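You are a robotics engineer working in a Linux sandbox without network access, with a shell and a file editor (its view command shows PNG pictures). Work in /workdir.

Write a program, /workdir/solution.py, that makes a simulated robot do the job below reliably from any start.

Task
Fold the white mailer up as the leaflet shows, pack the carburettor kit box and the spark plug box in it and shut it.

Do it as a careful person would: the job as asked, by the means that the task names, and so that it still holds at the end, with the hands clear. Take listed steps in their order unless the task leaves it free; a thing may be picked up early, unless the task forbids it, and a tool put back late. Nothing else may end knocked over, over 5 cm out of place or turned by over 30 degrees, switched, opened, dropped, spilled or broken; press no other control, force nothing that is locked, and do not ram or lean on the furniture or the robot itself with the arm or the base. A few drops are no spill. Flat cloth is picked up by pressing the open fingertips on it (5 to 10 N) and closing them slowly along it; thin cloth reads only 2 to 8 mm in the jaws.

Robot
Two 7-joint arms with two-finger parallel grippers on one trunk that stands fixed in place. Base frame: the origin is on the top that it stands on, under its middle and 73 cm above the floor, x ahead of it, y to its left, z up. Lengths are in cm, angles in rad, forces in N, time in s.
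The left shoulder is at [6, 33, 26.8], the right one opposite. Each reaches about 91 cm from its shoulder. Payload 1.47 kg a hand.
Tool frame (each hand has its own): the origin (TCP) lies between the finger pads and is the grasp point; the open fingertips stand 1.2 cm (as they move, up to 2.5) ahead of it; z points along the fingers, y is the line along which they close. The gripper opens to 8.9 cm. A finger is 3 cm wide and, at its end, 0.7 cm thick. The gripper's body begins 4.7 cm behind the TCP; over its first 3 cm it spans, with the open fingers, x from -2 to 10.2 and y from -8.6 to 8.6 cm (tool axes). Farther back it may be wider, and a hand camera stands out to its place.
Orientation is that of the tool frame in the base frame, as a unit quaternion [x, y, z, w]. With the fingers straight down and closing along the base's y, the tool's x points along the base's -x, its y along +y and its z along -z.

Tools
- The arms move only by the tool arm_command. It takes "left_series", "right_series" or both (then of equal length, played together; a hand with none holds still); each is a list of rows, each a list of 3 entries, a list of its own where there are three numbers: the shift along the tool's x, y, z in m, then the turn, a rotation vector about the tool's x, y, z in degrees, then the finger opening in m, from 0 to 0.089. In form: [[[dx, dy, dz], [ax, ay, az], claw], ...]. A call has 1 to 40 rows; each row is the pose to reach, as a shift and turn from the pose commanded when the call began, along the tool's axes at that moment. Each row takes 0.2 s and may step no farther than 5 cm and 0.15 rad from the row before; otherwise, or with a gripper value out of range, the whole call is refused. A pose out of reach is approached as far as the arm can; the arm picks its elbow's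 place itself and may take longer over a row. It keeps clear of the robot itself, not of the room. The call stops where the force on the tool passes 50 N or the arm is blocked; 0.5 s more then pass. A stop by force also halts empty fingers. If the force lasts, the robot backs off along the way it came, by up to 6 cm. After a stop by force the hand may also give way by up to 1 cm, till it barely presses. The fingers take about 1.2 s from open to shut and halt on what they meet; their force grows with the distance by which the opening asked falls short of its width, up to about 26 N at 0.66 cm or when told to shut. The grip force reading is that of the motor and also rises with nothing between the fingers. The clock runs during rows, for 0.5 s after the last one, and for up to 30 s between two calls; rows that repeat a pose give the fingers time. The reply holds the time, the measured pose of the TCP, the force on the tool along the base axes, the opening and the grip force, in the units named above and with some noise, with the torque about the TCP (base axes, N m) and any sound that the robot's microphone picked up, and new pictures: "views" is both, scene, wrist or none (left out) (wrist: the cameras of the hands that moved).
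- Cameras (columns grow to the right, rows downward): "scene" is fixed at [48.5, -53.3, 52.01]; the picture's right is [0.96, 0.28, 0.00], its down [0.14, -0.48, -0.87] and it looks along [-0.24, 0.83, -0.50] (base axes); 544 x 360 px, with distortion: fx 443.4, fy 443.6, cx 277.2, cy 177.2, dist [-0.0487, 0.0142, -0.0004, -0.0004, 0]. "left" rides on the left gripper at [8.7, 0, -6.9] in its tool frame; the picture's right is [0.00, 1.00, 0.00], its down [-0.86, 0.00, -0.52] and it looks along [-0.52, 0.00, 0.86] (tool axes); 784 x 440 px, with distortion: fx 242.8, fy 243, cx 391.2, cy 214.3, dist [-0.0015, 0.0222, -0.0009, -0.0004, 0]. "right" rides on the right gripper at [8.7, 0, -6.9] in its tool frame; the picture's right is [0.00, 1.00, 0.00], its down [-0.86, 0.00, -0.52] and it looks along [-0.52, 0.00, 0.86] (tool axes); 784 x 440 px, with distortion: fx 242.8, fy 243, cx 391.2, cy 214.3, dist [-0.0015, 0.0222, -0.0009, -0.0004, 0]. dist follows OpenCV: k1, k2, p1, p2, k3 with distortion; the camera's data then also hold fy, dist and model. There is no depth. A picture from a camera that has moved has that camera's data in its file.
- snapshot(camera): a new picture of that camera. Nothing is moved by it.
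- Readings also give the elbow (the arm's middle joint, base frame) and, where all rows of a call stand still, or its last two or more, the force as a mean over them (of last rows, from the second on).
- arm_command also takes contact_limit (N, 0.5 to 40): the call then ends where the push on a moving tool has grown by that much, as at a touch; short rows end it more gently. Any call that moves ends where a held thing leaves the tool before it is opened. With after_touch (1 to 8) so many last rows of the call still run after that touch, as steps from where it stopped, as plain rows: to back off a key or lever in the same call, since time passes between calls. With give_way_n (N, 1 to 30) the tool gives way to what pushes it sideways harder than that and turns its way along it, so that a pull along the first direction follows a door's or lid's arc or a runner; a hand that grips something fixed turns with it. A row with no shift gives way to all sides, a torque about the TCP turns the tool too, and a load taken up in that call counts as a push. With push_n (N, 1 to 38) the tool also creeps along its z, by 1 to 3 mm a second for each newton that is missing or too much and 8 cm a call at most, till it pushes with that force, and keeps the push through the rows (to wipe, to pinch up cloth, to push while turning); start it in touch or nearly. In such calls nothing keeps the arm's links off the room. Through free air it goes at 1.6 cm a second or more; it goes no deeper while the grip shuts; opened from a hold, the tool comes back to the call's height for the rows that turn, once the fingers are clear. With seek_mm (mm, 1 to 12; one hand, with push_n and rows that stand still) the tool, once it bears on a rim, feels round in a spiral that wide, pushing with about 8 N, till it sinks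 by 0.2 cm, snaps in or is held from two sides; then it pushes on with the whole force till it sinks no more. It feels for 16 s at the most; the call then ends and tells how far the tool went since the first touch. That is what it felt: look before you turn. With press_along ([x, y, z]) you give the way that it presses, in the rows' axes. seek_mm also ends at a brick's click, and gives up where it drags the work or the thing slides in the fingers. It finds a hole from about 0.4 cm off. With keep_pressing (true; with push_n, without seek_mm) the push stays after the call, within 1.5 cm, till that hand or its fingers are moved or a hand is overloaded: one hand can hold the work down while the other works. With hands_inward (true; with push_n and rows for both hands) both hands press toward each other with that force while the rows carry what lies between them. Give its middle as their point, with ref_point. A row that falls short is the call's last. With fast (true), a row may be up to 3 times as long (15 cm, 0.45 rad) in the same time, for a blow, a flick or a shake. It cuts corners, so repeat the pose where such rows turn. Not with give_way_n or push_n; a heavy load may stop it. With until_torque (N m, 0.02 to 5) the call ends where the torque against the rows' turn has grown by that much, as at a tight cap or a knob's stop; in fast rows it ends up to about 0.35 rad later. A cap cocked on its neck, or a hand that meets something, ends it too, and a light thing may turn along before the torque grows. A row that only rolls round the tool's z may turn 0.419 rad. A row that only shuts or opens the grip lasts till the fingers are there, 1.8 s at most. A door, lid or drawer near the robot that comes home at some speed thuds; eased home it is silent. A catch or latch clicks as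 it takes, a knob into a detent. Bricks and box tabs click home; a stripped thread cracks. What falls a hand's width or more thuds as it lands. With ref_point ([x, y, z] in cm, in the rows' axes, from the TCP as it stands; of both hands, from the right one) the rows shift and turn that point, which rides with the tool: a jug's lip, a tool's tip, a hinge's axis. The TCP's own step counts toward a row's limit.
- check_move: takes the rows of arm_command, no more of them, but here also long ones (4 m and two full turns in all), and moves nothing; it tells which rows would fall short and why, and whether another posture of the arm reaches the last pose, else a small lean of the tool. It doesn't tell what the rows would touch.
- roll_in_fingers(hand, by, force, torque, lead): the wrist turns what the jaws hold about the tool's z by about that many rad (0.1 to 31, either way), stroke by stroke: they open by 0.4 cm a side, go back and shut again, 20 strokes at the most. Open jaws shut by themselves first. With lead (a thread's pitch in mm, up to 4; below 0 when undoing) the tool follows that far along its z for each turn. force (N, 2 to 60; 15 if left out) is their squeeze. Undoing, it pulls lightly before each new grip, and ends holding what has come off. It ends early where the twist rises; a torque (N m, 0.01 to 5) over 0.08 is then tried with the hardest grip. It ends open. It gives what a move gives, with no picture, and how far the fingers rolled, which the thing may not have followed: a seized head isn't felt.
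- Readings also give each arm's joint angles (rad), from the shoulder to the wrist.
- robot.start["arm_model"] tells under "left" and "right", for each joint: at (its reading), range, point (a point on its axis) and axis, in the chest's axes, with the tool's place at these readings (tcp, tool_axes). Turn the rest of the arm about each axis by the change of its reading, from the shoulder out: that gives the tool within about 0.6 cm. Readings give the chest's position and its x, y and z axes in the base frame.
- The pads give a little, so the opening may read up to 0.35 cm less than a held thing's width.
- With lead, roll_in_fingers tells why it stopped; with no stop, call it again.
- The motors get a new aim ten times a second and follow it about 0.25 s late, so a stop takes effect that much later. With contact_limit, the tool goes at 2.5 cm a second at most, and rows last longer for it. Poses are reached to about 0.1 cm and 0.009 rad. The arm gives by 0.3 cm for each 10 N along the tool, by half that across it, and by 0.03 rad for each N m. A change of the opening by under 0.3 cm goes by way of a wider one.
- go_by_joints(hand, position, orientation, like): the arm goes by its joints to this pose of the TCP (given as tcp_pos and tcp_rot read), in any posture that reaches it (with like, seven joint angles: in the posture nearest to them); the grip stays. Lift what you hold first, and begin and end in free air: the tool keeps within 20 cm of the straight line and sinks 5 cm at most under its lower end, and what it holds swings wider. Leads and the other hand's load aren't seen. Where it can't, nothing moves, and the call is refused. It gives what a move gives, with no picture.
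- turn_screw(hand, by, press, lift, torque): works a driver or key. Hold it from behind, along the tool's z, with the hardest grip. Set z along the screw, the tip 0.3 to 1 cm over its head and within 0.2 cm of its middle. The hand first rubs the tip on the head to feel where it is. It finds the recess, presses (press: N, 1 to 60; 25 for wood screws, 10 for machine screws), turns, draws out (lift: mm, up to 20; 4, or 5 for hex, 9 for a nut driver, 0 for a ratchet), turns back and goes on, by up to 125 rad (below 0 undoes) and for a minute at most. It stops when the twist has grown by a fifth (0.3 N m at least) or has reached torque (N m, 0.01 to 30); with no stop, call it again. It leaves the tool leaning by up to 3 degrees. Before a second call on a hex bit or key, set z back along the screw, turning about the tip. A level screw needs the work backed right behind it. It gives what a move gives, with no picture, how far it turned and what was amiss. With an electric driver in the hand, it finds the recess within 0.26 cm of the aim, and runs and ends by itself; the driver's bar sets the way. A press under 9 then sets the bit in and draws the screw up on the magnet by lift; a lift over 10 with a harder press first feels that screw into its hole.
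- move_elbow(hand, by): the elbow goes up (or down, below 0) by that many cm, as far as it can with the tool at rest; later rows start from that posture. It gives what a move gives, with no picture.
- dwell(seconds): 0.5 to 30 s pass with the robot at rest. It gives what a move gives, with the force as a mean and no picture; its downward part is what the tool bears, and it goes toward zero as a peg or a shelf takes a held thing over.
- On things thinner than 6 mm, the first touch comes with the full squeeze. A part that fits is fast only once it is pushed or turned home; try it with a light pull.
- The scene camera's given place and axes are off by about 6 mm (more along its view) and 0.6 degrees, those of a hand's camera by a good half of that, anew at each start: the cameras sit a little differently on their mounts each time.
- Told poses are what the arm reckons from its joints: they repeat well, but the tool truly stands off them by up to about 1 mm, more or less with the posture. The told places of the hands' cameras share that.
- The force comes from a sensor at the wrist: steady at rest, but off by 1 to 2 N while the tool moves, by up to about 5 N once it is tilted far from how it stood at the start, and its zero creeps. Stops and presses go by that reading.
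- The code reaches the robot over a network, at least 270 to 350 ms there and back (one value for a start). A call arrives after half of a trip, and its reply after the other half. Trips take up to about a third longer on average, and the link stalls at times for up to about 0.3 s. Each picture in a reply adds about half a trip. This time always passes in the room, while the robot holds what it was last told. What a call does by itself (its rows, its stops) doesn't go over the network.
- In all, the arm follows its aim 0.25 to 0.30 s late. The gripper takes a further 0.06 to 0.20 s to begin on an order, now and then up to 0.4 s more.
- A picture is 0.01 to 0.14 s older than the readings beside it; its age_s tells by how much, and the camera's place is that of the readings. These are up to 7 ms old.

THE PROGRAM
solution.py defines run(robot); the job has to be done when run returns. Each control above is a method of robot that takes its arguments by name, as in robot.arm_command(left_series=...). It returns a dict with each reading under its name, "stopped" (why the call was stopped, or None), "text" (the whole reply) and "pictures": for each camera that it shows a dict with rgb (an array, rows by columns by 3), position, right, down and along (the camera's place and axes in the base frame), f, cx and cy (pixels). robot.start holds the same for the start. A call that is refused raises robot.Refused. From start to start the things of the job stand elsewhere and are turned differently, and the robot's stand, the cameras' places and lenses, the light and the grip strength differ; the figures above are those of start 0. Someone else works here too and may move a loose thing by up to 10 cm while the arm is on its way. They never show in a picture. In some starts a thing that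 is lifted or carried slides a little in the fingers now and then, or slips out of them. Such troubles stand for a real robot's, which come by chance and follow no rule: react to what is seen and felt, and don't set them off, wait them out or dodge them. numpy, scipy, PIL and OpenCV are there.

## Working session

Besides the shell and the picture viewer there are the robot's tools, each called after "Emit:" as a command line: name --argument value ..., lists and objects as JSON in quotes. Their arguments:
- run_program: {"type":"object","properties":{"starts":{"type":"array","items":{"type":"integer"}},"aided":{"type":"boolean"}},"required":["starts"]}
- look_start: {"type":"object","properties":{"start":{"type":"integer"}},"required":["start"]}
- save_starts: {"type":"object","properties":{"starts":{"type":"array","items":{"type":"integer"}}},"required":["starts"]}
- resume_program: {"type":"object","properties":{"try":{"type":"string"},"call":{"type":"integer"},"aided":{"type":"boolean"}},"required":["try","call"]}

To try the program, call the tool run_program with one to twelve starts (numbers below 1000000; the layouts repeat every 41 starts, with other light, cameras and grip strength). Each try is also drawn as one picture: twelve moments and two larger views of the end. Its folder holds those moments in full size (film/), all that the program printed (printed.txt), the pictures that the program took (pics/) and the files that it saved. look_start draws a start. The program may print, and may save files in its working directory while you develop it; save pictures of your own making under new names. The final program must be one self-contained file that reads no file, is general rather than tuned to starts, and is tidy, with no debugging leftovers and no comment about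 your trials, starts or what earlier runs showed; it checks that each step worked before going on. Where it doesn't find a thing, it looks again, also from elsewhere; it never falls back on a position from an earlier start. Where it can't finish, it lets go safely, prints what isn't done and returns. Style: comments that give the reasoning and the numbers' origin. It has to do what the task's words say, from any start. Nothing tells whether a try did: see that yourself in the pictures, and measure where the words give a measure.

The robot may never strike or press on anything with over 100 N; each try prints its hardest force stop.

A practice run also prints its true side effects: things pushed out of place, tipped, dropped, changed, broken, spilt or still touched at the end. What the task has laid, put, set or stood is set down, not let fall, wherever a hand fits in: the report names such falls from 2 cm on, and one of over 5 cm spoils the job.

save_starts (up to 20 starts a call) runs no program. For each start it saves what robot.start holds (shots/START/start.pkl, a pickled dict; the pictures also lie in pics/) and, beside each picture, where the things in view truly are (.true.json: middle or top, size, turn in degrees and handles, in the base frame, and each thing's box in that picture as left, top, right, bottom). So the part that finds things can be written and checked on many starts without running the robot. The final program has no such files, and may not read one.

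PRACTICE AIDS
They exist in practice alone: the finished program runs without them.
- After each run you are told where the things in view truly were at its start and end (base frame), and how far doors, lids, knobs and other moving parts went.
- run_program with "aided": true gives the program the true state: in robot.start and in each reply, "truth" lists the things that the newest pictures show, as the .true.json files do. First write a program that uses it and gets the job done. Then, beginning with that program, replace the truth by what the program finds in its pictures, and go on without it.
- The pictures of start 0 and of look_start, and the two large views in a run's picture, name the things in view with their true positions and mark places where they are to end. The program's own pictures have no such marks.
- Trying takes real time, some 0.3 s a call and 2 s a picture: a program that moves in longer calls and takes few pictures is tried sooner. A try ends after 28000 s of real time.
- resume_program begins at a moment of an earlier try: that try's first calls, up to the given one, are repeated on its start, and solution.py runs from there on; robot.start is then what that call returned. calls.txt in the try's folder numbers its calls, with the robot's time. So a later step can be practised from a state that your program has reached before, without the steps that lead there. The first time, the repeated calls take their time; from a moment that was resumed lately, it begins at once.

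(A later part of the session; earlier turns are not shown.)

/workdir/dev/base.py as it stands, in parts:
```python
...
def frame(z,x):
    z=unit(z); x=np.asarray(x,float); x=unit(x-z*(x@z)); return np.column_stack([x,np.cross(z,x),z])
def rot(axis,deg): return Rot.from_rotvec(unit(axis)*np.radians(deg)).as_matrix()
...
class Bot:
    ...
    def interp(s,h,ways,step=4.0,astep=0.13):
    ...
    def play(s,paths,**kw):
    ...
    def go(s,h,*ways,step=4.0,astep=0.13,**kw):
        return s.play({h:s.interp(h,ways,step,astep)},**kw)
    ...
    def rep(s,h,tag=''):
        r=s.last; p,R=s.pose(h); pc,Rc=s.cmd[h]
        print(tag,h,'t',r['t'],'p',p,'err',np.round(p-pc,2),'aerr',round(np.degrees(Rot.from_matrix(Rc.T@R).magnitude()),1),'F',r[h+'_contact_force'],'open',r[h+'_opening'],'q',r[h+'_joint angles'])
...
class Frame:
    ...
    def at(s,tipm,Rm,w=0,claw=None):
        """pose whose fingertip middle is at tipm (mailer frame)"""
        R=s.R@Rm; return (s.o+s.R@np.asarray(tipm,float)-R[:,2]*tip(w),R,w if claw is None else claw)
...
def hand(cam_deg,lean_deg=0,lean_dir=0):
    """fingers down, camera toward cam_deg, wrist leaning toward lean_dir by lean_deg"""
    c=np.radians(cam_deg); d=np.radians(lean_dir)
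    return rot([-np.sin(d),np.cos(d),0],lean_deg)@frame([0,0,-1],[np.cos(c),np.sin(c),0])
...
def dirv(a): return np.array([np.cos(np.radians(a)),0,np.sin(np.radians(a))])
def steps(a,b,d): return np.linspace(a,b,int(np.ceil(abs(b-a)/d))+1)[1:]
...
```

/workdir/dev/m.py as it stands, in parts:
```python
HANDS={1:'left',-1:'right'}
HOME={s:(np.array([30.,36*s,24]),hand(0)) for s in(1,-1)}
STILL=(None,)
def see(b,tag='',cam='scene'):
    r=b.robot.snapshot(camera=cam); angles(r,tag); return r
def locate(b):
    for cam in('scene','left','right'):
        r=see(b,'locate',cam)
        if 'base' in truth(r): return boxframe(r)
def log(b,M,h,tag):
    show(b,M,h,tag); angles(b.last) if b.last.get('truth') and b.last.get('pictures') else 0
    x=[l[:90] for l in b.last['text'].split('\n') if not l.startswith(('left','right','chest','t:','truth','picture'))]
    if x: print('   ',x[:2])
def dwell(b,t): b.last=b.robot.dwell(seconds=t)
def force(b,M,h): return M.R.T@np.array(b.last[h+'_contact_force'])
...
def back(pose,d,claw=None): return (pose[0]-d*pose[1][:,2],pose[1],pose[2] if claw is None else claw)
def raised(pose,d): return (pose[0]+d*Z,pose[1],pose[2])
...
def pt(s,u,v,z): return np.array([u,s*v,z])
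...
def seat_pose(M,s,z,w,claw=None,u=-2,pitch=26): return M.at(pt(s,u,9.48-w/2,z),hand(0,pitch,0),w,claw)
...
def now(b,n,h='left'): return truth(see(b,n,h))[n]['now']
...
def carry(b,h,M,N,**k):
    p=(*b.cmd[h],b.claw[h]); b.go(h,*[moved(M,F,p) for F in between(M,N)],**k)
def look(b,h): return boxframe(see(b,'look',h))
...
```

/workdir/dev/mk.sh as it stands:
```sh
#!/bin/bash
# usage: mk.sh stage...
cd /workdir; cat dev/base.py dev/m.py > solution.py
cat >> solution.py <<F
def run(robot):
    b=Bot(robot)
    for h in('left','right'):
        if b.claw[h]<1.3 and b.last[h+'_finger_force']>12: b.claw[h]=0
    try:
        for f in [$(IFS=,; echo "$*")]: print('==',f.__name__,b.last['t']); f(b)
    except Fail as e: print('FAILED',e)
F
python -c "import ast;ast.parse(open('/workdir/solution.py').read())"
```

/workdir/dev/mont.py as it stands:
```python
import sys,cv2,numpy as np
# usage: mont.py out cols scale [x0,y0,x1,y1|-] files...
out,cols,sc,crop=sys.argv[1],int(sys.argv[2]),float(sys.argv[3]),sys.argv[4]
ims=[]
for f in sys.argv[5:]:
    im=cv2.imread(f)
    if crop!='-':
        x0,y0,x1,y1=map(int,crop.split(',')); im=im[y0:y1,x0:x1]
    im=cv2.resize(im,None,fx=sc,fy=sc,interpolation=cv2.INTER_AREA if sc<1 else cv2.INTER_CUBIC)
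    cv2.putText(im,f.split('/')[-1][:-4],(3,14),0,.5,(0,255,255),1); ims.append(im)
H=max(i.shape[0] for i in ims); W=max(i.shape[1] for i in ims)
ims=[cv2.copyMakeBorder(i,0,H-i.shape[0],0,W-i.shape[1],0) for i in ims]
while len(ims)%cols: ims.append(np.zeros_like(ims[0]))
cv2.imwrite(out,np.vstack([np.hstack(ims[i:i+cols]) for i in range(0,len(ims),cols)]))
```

```bash
cd /workdir; cat runs/047_start31/printed.txt | cut -c1-130 | sed 's/ llw=1//' | head -64
```

```text
== first_ears 129.4
back ear right t 137.6 tip [-2.93 -7.27  3.48] F [-0.2  1.3  0.6] w 0.0 
 | bw=73 fw=84 lbe=130 row=0.9 | [26.3, 1.3, 0.3] 112.0 tilt 1
front ear right t 145.0 tip [ 3.09 -5.97  2.79] F [-1.4  1.2 -0.5] w 0.0 
 | bw=71 fw=84 lbe=70 lfe=170 row=0.9 | [26.4, 1.2, 0.4] 112.0 tilt 2
ears right t 148.9 tip [  2.1  -15.1    4.91] F [-1.5  2.5 -0.4] w 0.0 
 | bw=71 fw=84 lbe=70 lfe=91 row=0.9 | [26.3, 1.3, 0.4] 112.0 tilt 2
== clasp 148.9
look | bw=71 fw=84 lbe=70 lfe=91 row=0.9 | [26.3, 1.3, 0.4] 112.0 tilt 2
back wall | bw=71 fw=84 lbe=70 lfe=91 row=0.9 | [26.3, 1.3, 0.4] 112.0 tilt 2
straddle right t 153.3 tip [-1.25 -9.54  2.95] F [ 0.1  0.4 -0.1] w 5.02 
 | bw=71 fw=84 lbe=70 lfe=91 row=0.9 | [26.3, 1.3, 0.4] 112.0 tilt 2
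pinched right t 154.9 tip [-1.23 -8.99  2.92] F [0.4 0.  0.1] w 0.27 
 | bw=71 fw=84 lbe=90 lfe=90 row=0.9 | [26.3, 1.3, 0.3] 112.0 tilt 1
down right t 159.2 tip [-0.19 -8.96  1.63] F [-1.9 -0.9  6.6] w 0.3 
 | bw=85 fw=88 lbe=90 lfe=90 low=0.8 row=0.8 | [26.6, 1.5, 0.3] 113.0 tilt 1
back wall | bw=85 fw=88 lbe=90 lfe=90 low=0.8 row=0.8 | [26.6, 1.5, 0.3] 113.0 tilt 1
down right t 162.5 tip [-0.11 -8.98  1.42] F [-2.2 -1.2  6.6] w 0.3 
 | bw=88 fw=88 lbe=90 lfe=90 low=0.8 row=0.8 | [26.6, 1.5, 0.3] 113.0 tilt 1
back wall | bw=88 fw=88 lbe=90 lfe=90 low=0.8 row=0.8 | [26.6, 1.5, 0.3] 113.0 tilt 1
released right t 166.3 tip [-0.1  -8.98  1.4 ] F [-2.1 -0.7  7.1] w 0.3 
 | bw=88 fw=88 lbe=90 lfe=90 low=0.8 | [26.6, 1.5, 0.2] 113.0 tilt 0
== side1 166.3
look | bw=88 fw=88 lbe=90 lfe=90 low=0.8 | [26.6, 1.5, 0.2] 113.0 tilt 0
look | bw=88 fw=88 lbe=90 lfe=90 low=0.8 | [26.1, -2.9, 0.2] 66.0 tilt 0
back ear left t 176.3 tip [-3.26  5.84  2.81] F [1.5 0.  0.4] w 0.0 
 | bw=88 fw=88 lbe=90 lfe=90 low=0.8 rbe=169 row=0.5 | [25.9, -3.1, 0.2] 66.0 tilt 0
front ear left t 183.4 tip [2.84 5.83 2.8 ] F [-0.7 -0.2  0.8] w 0.0 
 | bw=88 fw=88 lbe=90 lfe=90 low=0.7 rbe=88 rfe=166 row=0.5 | [26.0, -3.1, 0.2] 65.0 tilt 0
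ears left t 186.4 tip [ 2.   14.95  5.01] F [ 0.9 -1.6  0.1] w 0.0 
 | bw=88 fw=88 lbe=90 lfe=90 low=0.7 rbe=88 rfe=87 row=0.5 | [26.0, -3.1, 0.2] 66.0 tilt 0
tilted right t 189.7 tip [-0.51 -9.42  1.54] F [-1.2  0.7 -0.2] w 0.3 
 | bw=88 fw=88 lbe=90 lfe=90 low=4.2 lwt=0.6 rbe=88 rfe=87 row=0.5 | [26.0, -3.2, 1.1] 66.0 tilt 5
half left t 194.0 tip [ 1.98 18.68  6.72] F [ 0.9 -1.1 -0.3] w 0.0 
 | bw=88 fw=88 lbe=90 lfe=90 low=0.9 lwt=0.6 rfe=87 riw=6.9 row=34.6 rwt=7.8 | [26.1, -3.0, 0.2] 66.0 tilt 0
up left t 196.2 tip [ 1.94  9.8  11.59] F [ 0.5 -0.8 -0.2] w 0.0 
 | bw=88 fw=88 lbe=90 lfe=90 low=0.8 lwt=0.6 rfe=89 riw=5.2 row=84.5 rwt=5.9 | [26.1, -3.0, 0.2] 66.0 tilt 0
tipped left t 199.1 tip [1.95 8.68 7.2 ] F [-0.7 -1.   2.4] w 4.98 
 | bw=88 fw=88 lbe=90 lfe=90 low=0.8 lwt=0.6 rbe=90 rfe=90 riw=11.1 row=90.4 rwt=34.6 | [26.0, -3.1, 0.2] 66.0 tilt 0
rolled left t 203.1 tip [1.98 7.72 3.16] F [-0.9 -2.1  0.6] w 3.38 
 | fw=88 lbe=90 lfe=90 low=0.8 lwt=0.6 rbe=90 rfe=90 riw=43.2 row=90.2 rwt=99.3 | [26.1, -3.0, 0.2] 66.0 tilt 0
deep left t 205.4 tip [-2.05  7.69  1.86] F [-0.2 -0.4 -0.5] w 3.38 
 | bw=88 fw=88 lbe=89 lfe=89 low=0.7 lwt=0.6 rbe=90 rfe=90 riw=55.7 row=89.8 rwt=98.7 | [25.8, -2.9, 0.2] 68.0 tilt 0
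2.4 left t 207.6 tip [-1.99  8.16  1.88] F [ 0.9 -1.3 -0.1] w 2.7 
 | bw=88 fw=88 lbe=89 lfe=89 low=0.7 lwt=0.6 rbe=89 rfe=89 riw=64.3 row=89.1 rwt=97.1 | [25.9, -2.8, 0.2] 67.0 tilt 0
press 1.04 left t 210.1 tip [-1.86  8.1   1.49] F [-2.5  0.1 14.5] w 2.81 
 | bw=88 fw=88 lbe=89 lfe=89 low=0.7 lwt=0.6 rbe=89 rfe=89 riw=65.4 row=89.1 rwt=96.3 | [25.9, -2.8, 0.2] 67.0 tilt 0
press 0.63 left t 212.1 tip [-1.84  8.08  1.31] F [-3.8  0.5 21. ] w 2.81 
 | bw=88 fw=88 lbe=89 lfe=89 low=0.7 lwt=0.6 rbe=89 rfe=89 riw=67.8 row=89.4 rwt=94.3 | [25.9, -2.8, 0.2] 67.0 tilt 0
shut left t 216.2 tip [-1.93  8.96  1.81] F [ 2.4 -1.  -0.1] w 0.95 
 | bw=88 fw=88 lbe=89 lfe=89 low=0.9 lwt=0.6 rbe=90 rfe=90 riw=109.7 row=90.0 rwt=70.4 | [25.9, -2.8, 0.2] 67.0 tilt 0
loose left t 217.8 tip [-2.    8.73  1.86] F [ 0.2  0.4 -0.1] w 1.44 
 | bw=88 fw=88 lbe=89 lfe=89 low=0.8 lwt=0.6 rbe=90 rfe=89 riw=101.1 row=89.7 rwt=78.1 | [25.9, -2.9, 0.2] 67.0 tilt 0
press 0.98 left t 220.5 tip [-1.88  8.7   1.29] F [-3.3  0.8  9.4] w 1.44 
 | bw=88 fw=88 lbe=89 lfe=89 low=0.8 lwt=0.6 rbe=89 rfe=89 riw=91.9 row=89.6 rwt=87.4 | [26.0, -2.9, 0.2] 67.0 tilt 0
    ['heard: click']
press 0.48 left t 222.5 tip [-1.72  8.68  1.1 ] F [-6.8  2.7 21.3] w 1.48 
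 | bw=88 fw=88 lbe=89 lfe=89 low=0.8 lwt=0.6 rbe=90 rfe=90 riw=84.7 row=89.9 rwt=94.6 | [26.0, -2.9, 0.2] 67.0 tilt 0
press 0.22 left t 224.4 tip [-1.62  8.64  1.03] F [-7.5  2.7 26. ] w 1.48 
 | bw=88 fw=88 lbe=89 lfe=89 low=0.8 lwt=0.6 rbe=90 rfe=90 riw=84.7 row=89.9 rwt=94.6 | [26.0, -2.9, 0.2] 67.0 tilt 0
opened left t 226.5 tip [-1.96  8.94  2.18] F [-0.4 -0.2  0. ] w 4.03 
 | bw=88 fw=88 lbe=89 lfe=89 low=0.8 lwt=0.6 rbe=89 rfe=89 riw=84.7 row=89.6 rwt=94.6 | [26.0, -2.9, 0.2] 67.0 tilt 0
== side2 226.5
look | bw=88 fw=88 lbe=89 lfe=89 low=0.8 lwt=0.6 rbe=89 rfe=89 riw=84.7 row=89.6 rwt=94.6 | [26.0, -2.9, 0.2] 67.0 tilt 0
```

```bash
cd /workdir
tail -5 runs/047_start31/calls.txt; cat >> dev/m.py <<'E'
SHUT=Frame([26.5,0],90)
LID=np.array([-5.35,0,6.45])
def on_lid(M,al,p,R,w=.3,claw=0):
    """p,R given for the upright lid, from its hinge"""
    Q=rot([0,1,0],al); return M.at(LID+Q@np.asarray(p,float),Q@R,w,claw)
def wing_grip(M,s,fold,al=-2,w=.3,claw=0):
    Q=rot([0,0,1],-s*fold); return on_lid(M,al,pt(s,0,8.2,6.3)+Q@pt(s,0,3.2,0),Q@hand(90*s,10,90*s),w,claw)
def tuck_grip(M,al,tau,w=.3,claw=0):
    Q=rot([0,1,0],tau); return on_lid(M,al,9.95*Z+Q@np.array([0,-4.5,4.2]),Q@frame([0,1,0],[0,0,-1]),w,claw)
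def vee(M,al,tau,d1,d2,v=2):
    d=lambda a:dirv(90-a); C=LID+[0,v,0]+9.95*d(al)
    P=C-d1*d(al)+.15*d(al-90); Q=C+d2*d(al+tau)+.15*d(al+tau-90); e=Q-P
    return M.at((P+Q)/2,rot([0,1,0],np.degrees(np.arctan2(-e[2],e[0])))@hand(270),np.linalg.norm(e))
def thumb(M,al,lean,w,d1=3,v=2):
    d=lambda a:dirv(90-a); P=LID+[0,v,0]+(9.95-d1)*d(al)+.15*d(al-90)
    return M.at(P+dirv(-lean)*w/2,rot([0,1,0],lean)@hand(270),w)
def both(b,f,**k): b.play({h:b.interp(h,f(s),k.pop('step',4) if 0 else 4) for s,h in HANDS.items()},**k)
def square(b):
    A='left'; B='right'; M=look(b,A)
    b.go(B,back(seat_pose(M,-1,2.2,.95,4),9),(*HOME[-1],4))
    carry(b,A,M,SHUT); b.go(A,seat_pose(SHUT,1,2.2,.95,4),STILL,STILL,STILL,back(seat_pose(SHUT,1,2.2,.95,4),9),(*HOME[1],4),views='wrist'); log(b,SHUT,A,'square')
def wings(b):
    M=locate(b)
    both(b,lambda s:[back(wing_grip(M,s,0,w=3.5,claw=3.5),6)]); 
    for s,h in HANDS.items(): log(b,M,h,'above')
    both(b,lambda s:[wing_grip(M,s,0,w=3.5,claw=3.5),STILL]); both(b,lambda s:[wing_grip(M,s,0),STILL,STILL,STILL],views='wrist')
    for s,h in HANDS.items(): log(b,M,h,'pinched')
    both(b,lambda s:[wing_grip(M,s,f) for f in steps(0,96,7)],views='wrist')
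    for s,h in HANDS.items(): log(b,M,h,'folded')
    both(b,lambda s:[wing_grip(M,s,np.interp(a,[30,48],[96,92]),a) for a in steps(-2,48,5)],views='wrist')
    for s,h in HANDS.items(): log(b,M,h,'entered')
    both(b,lambda s:[wing_grip(M,s,92,48,2.5,2.5),STILL,STILL,STILL,back(wing_grip(M,s,92,48,2.5,2.5),5)],views='wrist'); log(b,M,h,'free')
    both(b,lambda s:[M.at(pt(s,10,22,17),hand(0,30,0),3.5)],views='both'); log(b,M,h,'away')
def tuck(b):
    B='right'; M=locate(b); al=now(b,'lid',B)-2
    b.go(B,back(tuck_grip(M,al,0,3.5,3.5),8),tuck_grip(M,al,0,3.5,3.5),STILL,tuck_grip(M,al,0),STILL,STILL,STILL,views='wrist'); log(b,M,B,'pinched')
    b.go(B,*[tuck_grip(M,al,t) for t in steps(0,90,7)],views='both'); log(b,M,B,'bent')
    b.go(B,*[tuck_grip(M,al,t) for t in steps(90,55,7)],tuck_grip(M,al,52,3,3),STILL,STILL,back(tuck_grip(M,al,52,3,3),8),views='wrist'); log(b,M,B,'left')
    b.go(B,M.at(pt(-1,8,25,17),hand(0,30,270),3.5))
def shut(b):
    A='left'; M=locate(b); al=now(b,'lid',A)-2; v=vee(M,al,45,3,4)
    b.go(A,raised(back(v,4),3),back(v,3),v,views='wrist'); log(b,M,A,'on')
    b.go(A,*[vee(M,al+1,t,3,4) for t in steps(45,108,6)],views='both'); log(b,M,A,'squeezed')
    b.go(A,*[vee(M,a,np.interp(a,[58,68],[108,102]),3,np.interp(a,[54,68],[4,2.6])) for a in steps(al+1,68,3)],views='both'); log(b,M,A,'entered')
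    b.go(A,thumb(M,69,32,6),STILL,*[thumb(M,a,32,7) for a in steps(69,88,4)],views='wrist'); log(b,M,A,'down')
    for a in(92,95,98):
        b.go(A,thumb(M,a,32,7),STILL,STILL,views='wrist'); log(b,M,A,a)
        if force(b,M,A)[2]>8: break
    b.go(A,raised(thumb(M,90,32,7),8),views='both'); log(b,M,A,'off'); dwell(b,15); see(b,'later','left')
E
dev/mk.sh square wings tuck shut
```

```text
97 278.1 s arm_command
98 280.1 s arm_command
99 282.4 s arm_command
100 284.1 s arm_command
101 287.3 s arm_command
```

Emit:
resume_program --try "047_start31" --call 98 --aided true

```text
start 31: the program ran to its end; ended at 371 s after 29 calls; force stops 1, the hardest at 50 N; side effects: mailer flap is still touched; picture: runs/048_start31/film.png
truly, at the start (base frame, cm): white mailer middle [23.3, 5.2, 0.2], turned 119.0 degrees; carburettor kit box middle [17.3, 37.9, 0.9], turned -52.0 degrees; white mailer inside top [23.0, 5.0, 0.3], turned 119.0 degrees; spark plug box middle [25.9, -34.3, 1.1], turned -84.0 degrees; white mailer left front ear middle [35.9, -0.7, 0.2], turned to -0.0 degrees (shut 90.0, open 0.0); white mailer left inner wall middle [32.8, -11.7, 0.2], turned to -0.0 degrees (shut 90.0, open 0.0); white mailer left wall top middle [31.1, -8.8, 0.2], turned to -0.0 degrees (shut 90.0, open 0.0); blue t-shirt middle [-3.3, 65.3, 4.8], its own corners (two of the hem, then the upper outer ends) [[-12.7, 64.4, 0.8], [-2.2, 67.2, 0.6], [-11.3, 52.4, 1.6], [-10.2, 71.2, 0.5]], the middle of its top edge [7.7, 62.0, 0.9], 12% lying open; white mailer left outer wall middle [29.4, -5.7, 0.2], turned to -0.0 degrees (shut 90.0, open 0.0); washing basket middle [-2.5, 63.0, 4.3], turned 90.0 degrees; white mailer front wall middle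 [30.5, 9.2, 0.2], turned to 0.0 degrees (shut 90.0, open 0.0); white mailer left back ear middle [21.7, -8.6, 0.2], turned to 0.0 degrees (shut 90.0, open 0.0); white mailer back wall middle [16.1, 1.1, 0.2], turned to -0.0 degrees (shut 90.0, open 0.0); white mailer left lid wing middle [14.1, -12.0, 0.2], turned to 0.0 degrees (shut 90.0, open 0.0); white mailer right front ear middle [24.9, 19.0, 0.2], turned to -0.0 degrees (shut 90.0, open 0.0)
truly, at the end (base frame, cm): white mailer middle [36.6, -6.0, 0.1], turned 69.0 degrees; carburettor kit box middle [17.3, 37.9, 0.9], turned -52.0 degrees; white mailer inside top [36.3, -5.8, 0.3], turned 69.0 degrees; spark plug box middle [25.9, -34.3, 1.1], turned -84.0 degrees; white mailer tuck flap middle [40.5, -6.6, 15.0], turned to 69.7 degrees (shut 90.0, open 0.0); white mailer lid middle [35.5, -4.8, 11.3], turned to 21.4 degrees (shut 90.0, open 0.0); white mailer right lid wing middle [40.1, 4.3, 10.1], turned to 28.4 degrees (shut 90.0, open 0.0); white mailer right wall top middle [40.9, 2.4, 5.7], turned to 93.3 degrees (shut 90.0, open 0.0); white mailer left lid wing middle [32.4, -14.7, 11.4], turned to 22.7 degrees (shut 90.0, open 0.0); white mailer back wall middle [32.5, -4.1, 3.9], turned to 91.2 degrees (shut 90.0, open 0.0); white mailer front wall middle [42.1, -8.0, 2.3], turned to 84.3 degrees (shut 90.0, open 0.0); white mailer left wall top middle [34.3, -14.3, 6.8], turned to 93.3 degrees (shut 90.0, open 0.0); white mailer right inner wall middle [40.3, 2.1, 2.7], turned to 86.0 degrees (shut 90.0, open 0.0); white mailer right outer wall middle [40.5, 2.7, 2.6], turned to 89.6 degrees (shut 90.0, open 0.0); white mailer right front ear middle [43.4, 1.2, 2.2], turned to 89.4 degrees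 (shut 90.0, open 0.0); white mailer left inner wall middle [34.0, -14.0, 3.7], turned to 86.0 degrees (shut 90.0, open 0.0)
truly, parts that move: white mailer left front ear turns from 90 (shut) to 0 (open) degrees: -0 at the start, -0 to 169.5 on the way, 89.4 at the end; white mailer left inner wall turns from 90 (shut) to 0 (open) degrees: -0 at the start, -0 to 110.5 on the way, 86 at the end; white mailer left wall top turns from 90 (shut) to 0 (open) degrees: -0 at the start, -0 to 95.4 on the way, 93.3 at the end; white mailer left outer wall turns from 90 (shut) to 0 (open) degrees: -0 at the start, -0 to 90.4 on the way, 89.6 at the end; white mailer front wall turns from 90 (shut) to 0 (open) degrees: 0 at the start, 0 to 88.6 on the way, 84.3 at the end; white mailer left back ear turns from 90 (shut) to 0 (open) degrees: 0 at the start, 0 to 130.2 on the way, 89.4 at the end; white mailer back wall turns from 90 (shut) to 0 (open) degrees: -0 at the start, -0 to 91.2 on the way, 91.2 at the end; white mailer left lid wing turns from 90 (shut) to 0 (open) degrees: 0 at the start, 0 to 96.1 on the way, 22.7 at the end
89 riw=87.7 rlw=40 row=89.6 rwt=91.7 | [33.6, 1.4, 0.2] 90.0 tilt 0
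pinched right t 318.9 tip [-1.69 -4.5  20.15] F [-4.2  1.8 -1. ] w 0.27 
 | bw=91 fw=84 lfe=89 liw=86.6 llw=40 low=89.6 lwt=92.7 lid=17 rfe=89 rlw=40 rwt=91.7 | [33.5, 1.4, 0.4] 90.0 tilt 3
bent right t 322.6 tip [ 1.44 -4.53 15.12] F [-3.   1.7  3.8] w 0.3 
 | bw=91 fw=84 lbe=89 lfe=89 liw=83.9 llw=35 low=89.5 lwt=95.4 lid=26 rlw=39 rwt=91.7 tf=60 | [26.9, 1.4, 1.7] 90.0 tilt 17
left right t 325.8 tip [  1.14 -12.53  17.72] F [-4.3  1.8 -0.3] w 3.0 
 | bw=91 fw=84 lfe=89 liw=84.8 llw=39 low=89.6 lwt=94.6 lid=24 rfe=89 rlw=41 rwt=91.7 tf=29 | [30.9, -5.2, 0.2] 84.0 tilt 0
== shut 331.2
locate | fw=85 lfe=89 liw=84.8 llw=41 low=89.6 lwt=94.5 rfe=89 riw=87.7 rlw=41 row=89.6 rwt=91.7 tf=29 | [33.5, -4.7, 0.2] 66.0 tilt 0
lid | fw=85 lfe=89 liw=84.8 llw=41 low=89.6 lwt=94.5 lid=21 rfe=89 rlw=41 row=89.6 rwt=91.7 tf=29 | [33.5, -4.7, 0.2] 66.0 tilt 0
on left t 337.2 tip [-0.89  1.95 15.41] F [-0.8  0.2  0.1] w 6.61 
 | bw=91 fw=85 lfe=89 liw=84.8 llw=41 low=89.6 lwt=94.5 lid=22 row=89.6 tf=29 | [33.5, -4.7, 0.2] 66.0 tilt 0
squeezed left t 340.5 tip [-0.71  1.94 13.51] F [ 0.9 -1.   4.7] w 4.52 
 | bw=91 fw=85 lfe=89 liw=84.2 llw=36 low=89.5 lwt=95.1 lid=26 tf=99 | [33.3, -4.6, 0.2] 67.0 tilt 0
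entered left t 345.1 tip [2.8  2.02 8.86] F [-2.   1.3  8.4] w 3.95 
 | bw=91 fw=85 lfe=89 liw=84.4 llw=28 low=89.6 lwt=94.9 lid=29 rfe=89 riw=87.7 rlw=34 rwt=91.7 tf=144 | [36.1, -6.0, 0.1] 68.0 tilt 11
STOP stopped in row 8 (left hand): the force on the tool passed its limit at 50 N (the readings
down left t 348.6 tip [5.38 2.07 7.05] F [0.2 1.3 4.4] w 6.99 
 | bw=91 fw=85 lfe=90 liw=84.6 llw=8 low=89.6 lwt=94.8 lid=42 rfe=90 rlw=15 row=89.6 tf=110 | [36.6, -6.2, 0.0] 69.0 tilt 14
    ['stops so far: 1, the hardest at 50 N', 'stopped in row 8 (left hand): the force on the tool passed its limit at 50 N (the readings']
SHORT left [ 0.6 -0.4  2. ]
92 left t 350.9 tip [5.39 1.91 6.68] F [ 3.9 -1.  41.3] w 7.68 
 | bw=91 fw=84 lfe=89 liw=85.3 llw=4 low=89.6 lwt=94.1 lid=47 rfe=89 rlw=10 tf=106 | [36.7, -6.2, 0.0] 69.0 tilt 11
    ['stops so far: 1, the hardest at 50 N']
RESUME 2
off left t 354.0 tip [ 4.6   1.93 12.78] F [ 0.  -0.3 -0.1] w 7.03 
 | bw=91 fw=84 lfe=89 liw=86.0 llw=23 low=89.6 lwt=93.3 lid=21 rlw=28 tf=70 | [36.6, -6.0, 0.1] 68.0 tilt 9
    ['stops so far: 1, the hardest at 50 N']
later | bw=91 fw=84 lfe=89 liw=86.0 llw=23 low=89.6 lwt=93.3 lid=21 rlw=28 tf=70 | [36.6, -6.0, 0.1] 69.0 tilt 9
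```

```bash
cd /workdir; cat > dev/pr.sh <<'E'
#!/bin/bash
f=$(ls -d /workdir/runs/* | tail -1)/printed.txt
sed -E 's/ [lr][fb]e=[0-9]+//g; s/ [lr](iw|ow|wt)=[0-9.]+//g' $f | cut -c1-140 | head -${1:-60}
E
chmod +x dev/pr.sh; dev/pr.sh 30
```

```text
== square 280.1
look | bw=88 fw=84 llw=1 | [26.3, 1.3, 0.2] 112.0 tilt 0
square left t 290.2 tip [ 3.61 35.96 21.68] F [-0.2  0.4 -0.6] w 4.03 
 | llw=1 | [26.5, 0.0, 0.2] 90.0 tilt 0
== wings 290.2
locate | llw=1 | [26.5, 0.0, 0.2] 90.0 tilt 0
above left t 294.4 tip [-5.71 12.47 18.7 ] F [-0.1 -0.1 -0.1] w 3.53 
above right t 294.4 tip [ -5.83 -12.47  18.64] F [-0.1  0.4  0.2] w 3.53 
pinched left t 298.4 tip [-5.6  11.35 12.71] F [-0.5 -0.3 -0.3] w 0.27 
 | | [26.4, 0.0, 0.2] 90.0 tilt 0
    ['the left upper arm leant on something, up to 23 N']
pinched right t 298.4 tip [ -5.61 -11.39  12.76] F [-0.2  0.9  0.1] w 0.27 
 | | [26.4, 0.0, 0.2] 90.0 tilt 0
    ['the left upper arm leant on something, up to 23 N']
folded left t 302.4 tip [-2.33  7.86 12.86] F [-0.   0.3 -0.5] w 0.3 
 | llw=96 rlw=96 | [26.5, 0.0, 0.2] 90.0 tilt 0
    ['the left upper arm leant on something, up to 19 N']
folded right t 302.4 tip [-2.39 -7.88 12.87] F [-0.2  0.4  0. ] w 0.3 
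 | llw=96 rlw=96 | [26.5, 0.0, 0.2] 90.0 tilt 0
    ['the left upper arm leant on something, up to 19 N']
entered left t 305.6 tip [1.44 8.05 8.35] F [-0.7 -0.5  1.1] w 0.27 
 | llw=92 lid=47 rlw=92 | [26.1, 0.0, 0.2] 90.0 tilt 0
entered right t 305.6 tip [ 1.45 -8.12  8.29] F [-3.   0.1 -1. ] w 0.27 
 | llw=92 lid=47 rlw=92 | [26.1, 0.0, 0.2] 90.0 tilt 0
free right t 308.6 tip [ 5.68 -8.12 10.96] F [-2.5  0.9 -1.4] w 2.51 
 | fw=84 llw=79 lid=18 rlw=79 | [34.6, -0.1, 2.3] 89.0 tilt 25
away right t 310.8 tip [ 10.01 -22.08  17.06] F [-1.1  1.1 -0.7] w 3.53 
 | llw=40 lid=17 rlw=40 | [33.6, 1.4, 0.2] 90.0 tilt 0
== tuck 310.8
locate | llw=40 lid=17 rlw=40 | [33.6, 1.4, 0.2] 90.0 tilt 0
```

View /workdir/runs/048_start31/film.png

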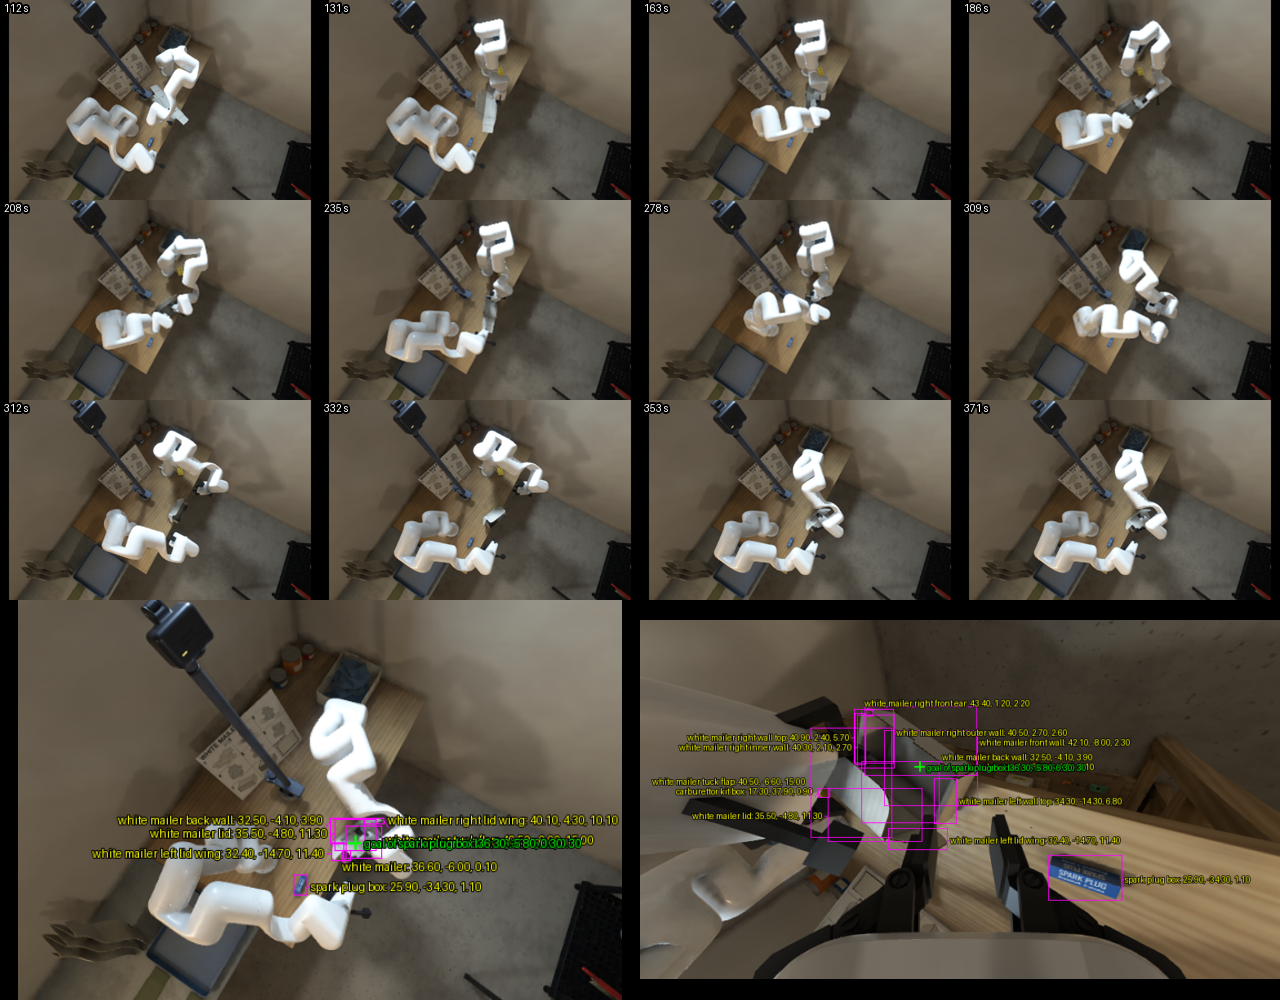

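```bash
cd /workdir; sed -n '99,116p' runs/048_start31/calls.txt | tr '\n' ';'; ls runs/048_start31/pics | grep png | tr '\n' ' '; ls runs/048_start31/film
```

```text
99 280.7 s snapshot;100 284.3 s arm_command;101 286.1 s arm_command;102 290.2 s arm_command;103 290.7 s snapshot;104 294.4 s arm_command;105 295.9 s arm_command;106 298.4 s arm_command;107 302.4 s arm_command;108 305.6 s arm_command;109 308.6 s arm_command;110 310.8 s arm_command;111 311.6 s snapshot;112 312.1 s snapshot;113 318.9 s arm_command;114 322.6 s arm_command;115 325.8 s arm_command;116 331.2 s arm_command;128_right.png 129_left.png 132_left.png 133_scene.png 136_left.png 136_right.png 137_left.png 137_right.png 138_left.png 138_right.png 139_left.png 139_right.png 141_left.png 141_right.png 141_scene.png 142_scene.png 143_right.png 144_right.png 145_right.png 145_scene.png 146_right.png 148_scene.png 149_left.png 150_left.png 151_left.png 151_scene.png 152_left.png 152_scene.png 153_left.png 154_left.png 155_left.png 155_scene.png 156_left.png 156_scene.png 158_left.png 00_112s.png
01_131s.png
02_163s.png
03_186s.png
04_208s.png
05_235s.png
06_278s.png
07_309s.png
08_312s.png
09_332s.png
10_353s.png
11_371s.png
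```

```bash
cd /workdir; P=runs/048_start31/pics; python dev/mont.py /tmp/m.png 2 0.9 - $P/136_left.png $P/137_left.png $P/138_left.png $P/139_left.png
```

```text
(no output)
```

View /tmp/m.png

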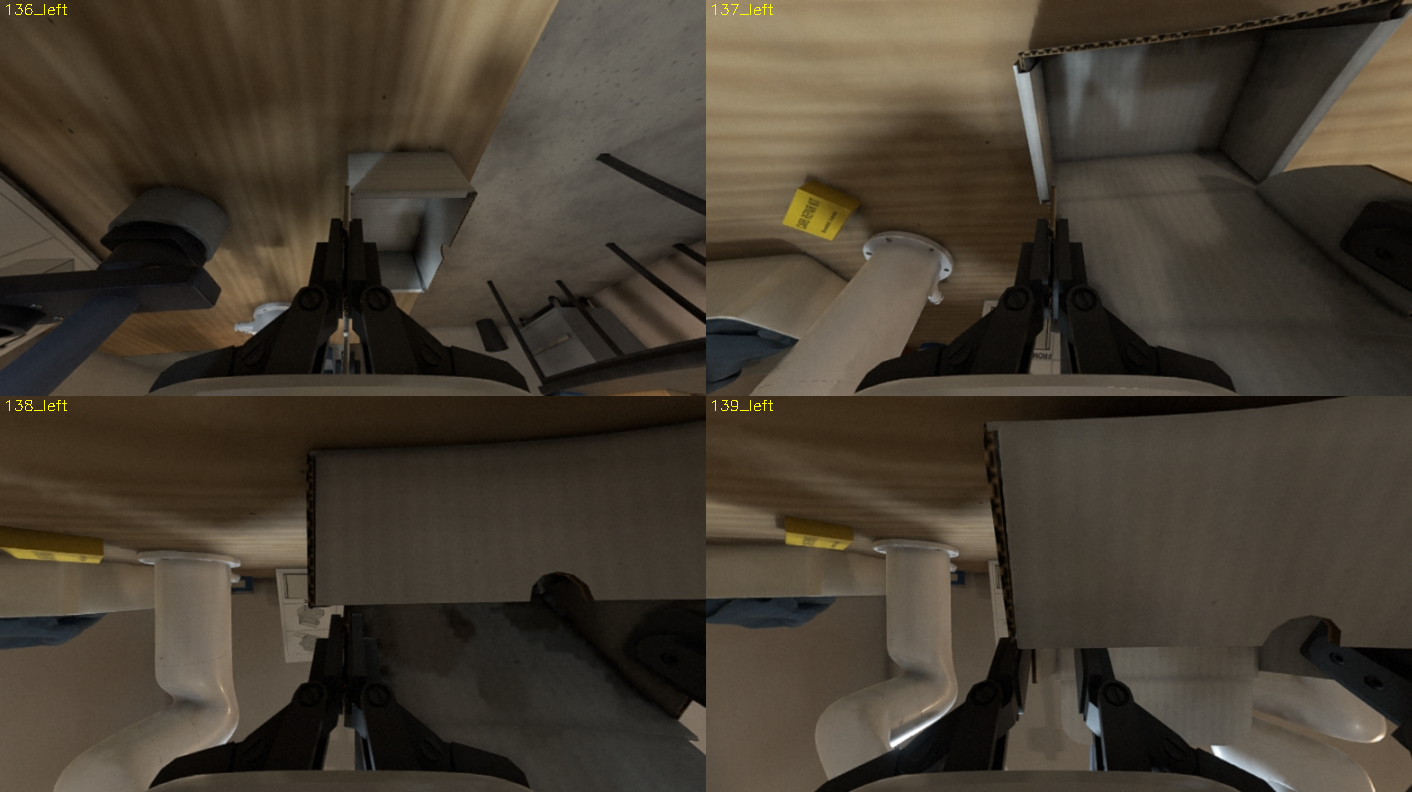

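```bash
cd /workdir; grep -c "leant" runs/*/printed.txt | grep -v ":0"; grep -h -B2 "leant" runs/0[0-3]*/printed.txt runs/04[0-7]*/printed.txt | cut -c1-160 | head -20; cat >> dev/m.py <<'E'
def t1(b):
    M=SHUT
    for h in HANDS.values(): b.rep(h); print(b.last[h+'_elbow'])
    print(b.last['text'][-600:] if 0 else '')
    both(b,lambda s:[wing_grip(M,s,f) for f in steps(0,96,7)])
    for h in HANDS.values(): b.rep(h); print(b.last[h+'_elbow'])
    both(b,lambda s:[wing_grip(M,s,np.interp(a,[30,48],[96,92]),a) for a in steps(-2,48,5)]+[STILL]*3,views='wrist')
    for s,h in HANDS.items(): log(b,M,h,'entered'); print(M.R.T@np.array(b.last[h+'_ft_torque']))
    b.go('right',wing_grip(M,-1,92,48,2.5,2.5),STILL,STILL,STILL,views='wrist'); log(b,M,'left','B open');print(M.R.T@np.array(b.last['left_ft_torque']))
    b.go('left',wing_grip(M,1,92,48,1.5,1.5),STILL,views='wrist'); log(b,M,'left','A open')
    for i in range(3): see(b,'later','left')
E
dev/mk.sh t1
```

```text
runs/048_start31/printed.txt:4
```

Emit:
resume_program --try "048_start31" --call 106 --aided true

```text
start 31: the program ran to its end; ended at 312 s after 7 calls; force stops 0; side effects: mailer left dust is still touched; picture: runs/049_start31/film.png
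truly, at the start (base frame, cm): white mailer middle [23.3, 5.2, 0.2], turned 119.0 degrees; carburettor kit box middle [17.3, 37.9, 0.9], turned -52.0 degrees; white mailer inside top [23.0, 5.0, 0.3], turned 119.0 degrees; spark plug box middle [25.9, -34.3, 1.1], turned -84.0 degrees; white mailer left front ear middle [35.9, -0.7, 0.2], turned to -0.0 degrees (shut 90.0, open 0.0); white mailer left inner wall middle [32.8, -11.7, 0.2], turned to -0.0 degrees (shut 90.0, open 0.0); white mailer left wall top middle [31.1, -8.8, 0.2], turned to -0.0 degrees (shut 90.0, open 0.0); blue t-shirt middle [-3.3, 65.3, 4.8], its own corners (two of the hem, then the upper outer ends) [[-12.7, 64.4, 0.8], [-2.2, 67.2, 0.6], [-11.3, 52.4, 1.6], [-10.2, 71.2, 0.5]], the middle of its top edge [7.7, 62.0, 0.9], 12% lying open; white mailer left outer wall middle [29.4, -5.7, 0.2], turned to -0.0 degrees (shut 90.0, open 0.0); washing basket middle [-2.5, 63.0, 4.3], turned 90.0 degrees; white mailer front wall middle [30.5, 9.2, 0.2], turned to 0.0 degrees (shut 90.0, open 0.0); white mailer left back ear middle [21.7, -8.6, 0.2], turned to 0.0 degrees (shut 90.0, open 0.0); white mailer back wall middle [16.1, 1.1, 0.2], turned to -0.0 degrees (shut 90.0, open 0.0); white mailer left lid wing middle [14.1, -12.0, 0.2], turned to 0.0 degrees (shut 90.0, open 0.0); white mailer right front ear middle [24.9, 19.0, 0.2], turned to -0.0 degrees (shut 90.0, open 0.0)
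truly, at the end (base frame, cm): white mailer middle [26.2, -0.3, 0.2], turned 89.0 degrees; carburettor kit box middle [17.3, 37.9, 0.9], turned -52.0 degrees; spark plug box middle [25.9, -34.3, 1.1], turned -84.0 degrees; white mailer right lid wing middle [25.5, 8.2, 9.9], turned to 82.6 degrees (shut 90.0, open 0.0); white mailer left lid wing middle [25.3, -8.8, 9.9], turned to 82.7 degrees (shut 90.0, open 0.0); white mailer right wall top middle [26.3, 8.7, 6.4], turned to 91.7 degrees (shut 90.0, open 0.0); white mailer left wall top middle [26.1, -9.3, 6.4], turned to 92.7 degrees (shut 90.0, open 0.0); white mailer left front ear middle [29.3, -9.4, 3.4], turned to 89.4 degrees (shut 90.0, open 0.0); white mailer right inner wall middle [26.3, 8.3, 3.4], turned to 87.6 degrees (shut 90.0, open 0.0); white mailer left inner wall middle [26.1, -8.9, 3.4], turned to 86.6 degrees (shut 90.0, open 0.0); white mailer right outer wall middle [26.3, 9.1, 3.3], turned to 89.5 degrees (shut 90.0, open 0.0); white mailer left outer wall middle [26.1, -9.6, 3.3], turned to 89.5 degrees (shut 90.0, open 0.0); white mailer front wall middle [31.7, -0.4, 3.3], turned to 84.3 degrees (shut 90.0, open 0.0); white mailer lid middle [23.4, -0.3, 10.9], turned to 24.8 degrees (shut 90.0, open 0.0); white mailer tuck flap middle [26.8, -0.3, 17.9], turned to 0.2 degrees (shut 90.0, open 0.0); white mailer back wall middle [21.1, -0.2, 3.3], turned to 91.2 degrees (shut 90.0, open 0.0)
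truly, parts that move: white mailer left front ear turns from 90 (shut) to 0 (open) degrees: -0 at the start, -0 to 89.4 on the way, 89.4 at the end; white mailer left inner wall turns from 90 (shut) to 0 (open) degrees: -0 at the start, -0 to 86.6 on the way, 86.6 at the end; white mailer left wall top turns from 90 (shut) to 0 (open) degrees: -0 at the start, -0 to 92.8 on the way, 92.7 at the end; white mailer left outer wall turns from 90 (shut) to 0 (open) degrees: -0 at the start, -0 to 89.6 on the way, 89.5 at the end; white mailer front wall turns from 90 (shut) to 0 (open) degrees: 0 at the start, 0 to 84.4 on the way, 84.3 at the end; white mailer left back ear turns from 90 (shut) to 0 (open) degrees: 0 at the start, 0 to 0 on the way, 0 at the end; white mailer back wall turns from 90 (shut) to 0 (open) degrees: -0 at the start, -0 to 91.2 on the way, 91.2 at the end; white mailer left lid wing turns from 90 (shut) to 0 (open) degrees: 0 at the start, 0 to 96.1 on the way, 82.7 at the end
== t1 298.4
 left t 298.4 p [20.84 11.78 15.11] err [0. 0. 0.] aerr 0.0 F [-0.5, -0.3, -0.3] open 0.27 q [-0.208, -1.471, 0.955, 2.873, 1.124, 1.595, 1.587]
[-21.42, 22.91, 32.79]
 right t 298.4 p [ 20.79 -11.83  15.17] err [0. 0. 0.] aerr 0.0 F [-0.2, 0.9, 0.1] open 0.27 q [0.815, -0.86, 0.106, 2.986, 0.213, 0.866, 2.332]
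[-7.31, -46.28, 49.89]

 left t 302.6 p [24.46  7.86 15.34] err [0.01 0.04 0.06] aerr 0.2 F [-0.1, -1.8, -0.9] open 0.3 q [-0.367, -0.867, 1.108, 2.543, 0.822, 1.358, 0.094]
[-11.8, 21.2, 47.51]
 right t 302.6 p [24.5  -7.82 15.3 ] err [0.05 0.   0.02] aerr 0.2 F [0.1, 2.2, 0.1] open 0.3 q [1.192, -0.379, -0.307, 2.613, -0.017, 0.988, 0.815]
[5.2, -39.3, 55.91]
entered left t 306.0 tip [1.55 8.08 8.39] F [-0.8 -0.2 -0.1] w 0.27 
 | fw=84 lfe=89 liw=86.6 llw=92 low=89.6 lwt=92.7 lid=46 rfe=89 riw=87.6 rlw=92 row=89.6 rwt=91.7 | [26.2, 0.0, 0.2] 90.0 tilt 0
[ 0.1  -0.08 -0.1 ]
entered right t 306.0 tip [ 1.54 -8.1   8.34] F [-2.1  1.1  0.1] w 0.27 
 | fw=84 lfe=89 liw=86.6 llw=92 low=89.6 lwt=92.7 lid=46 rfe=89 riw=87.6 rlw=92 row=89.6 rwt=91.7 | [26.2, 0.0, 0.2] 90.0 tilt 0
[-0.1  -0.03  0.12]
B open left t 308.7 tip [1.55 8.07 8.43] F [ 0.2 -0.1  1.4] w 0.27 
 | fw=84 lfe=89 liw=86.6 llw=88 low=89.6 lwt=92.7 lid=46 rfe=89 riw=87.6 rlw=92 row=89.6 rwt=91.7 | [26.2, 0.0, 0.2] 90.0 tilt 0
[ 0.09 -0.02 -0.07]
A open left t 310.3 tip [1.51 8.07 8.39] F [ 0.  -0.8 -0.1] w 1.48 
 | fw=84 lfe=89 liw=86.6 llw=83 low=89.5 lwt=92.7 lid=25 rfe=89 riw=87.6 rlw=83 row=89.5 rwt=91.7 | [26.2, -0.3, 0.2] 89.0 tilt 0
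later | bw=91 fw=84 lfe=89 liw=86.6 llw=83 low=89.5 lwt=92.7 lid=25 riw=87.6 rlw=83 row=89.5 rwt=91.7 | [26.2, -0.3, 0.2] 89.0 tilt 0
later | bw=91 fw=84 lfe=89 liw=86.6 llw=83 low=89.5 lwt=92.7 lid=25 riw=87.6 rlw=83 row=89.5 rwt=91.7 | [26.2, -0.3, 0.2] 89.0 tilt 0
later | bw=91 fw=84 lfe=89 liw=86.6 llw=83 low=89.5 lwt=92.7 lid=25 riw=87.6 rlw=83 row=89.5 rwt=91.7 | [26.2, -0.3, 0.2] 89.0 tilt 0
```

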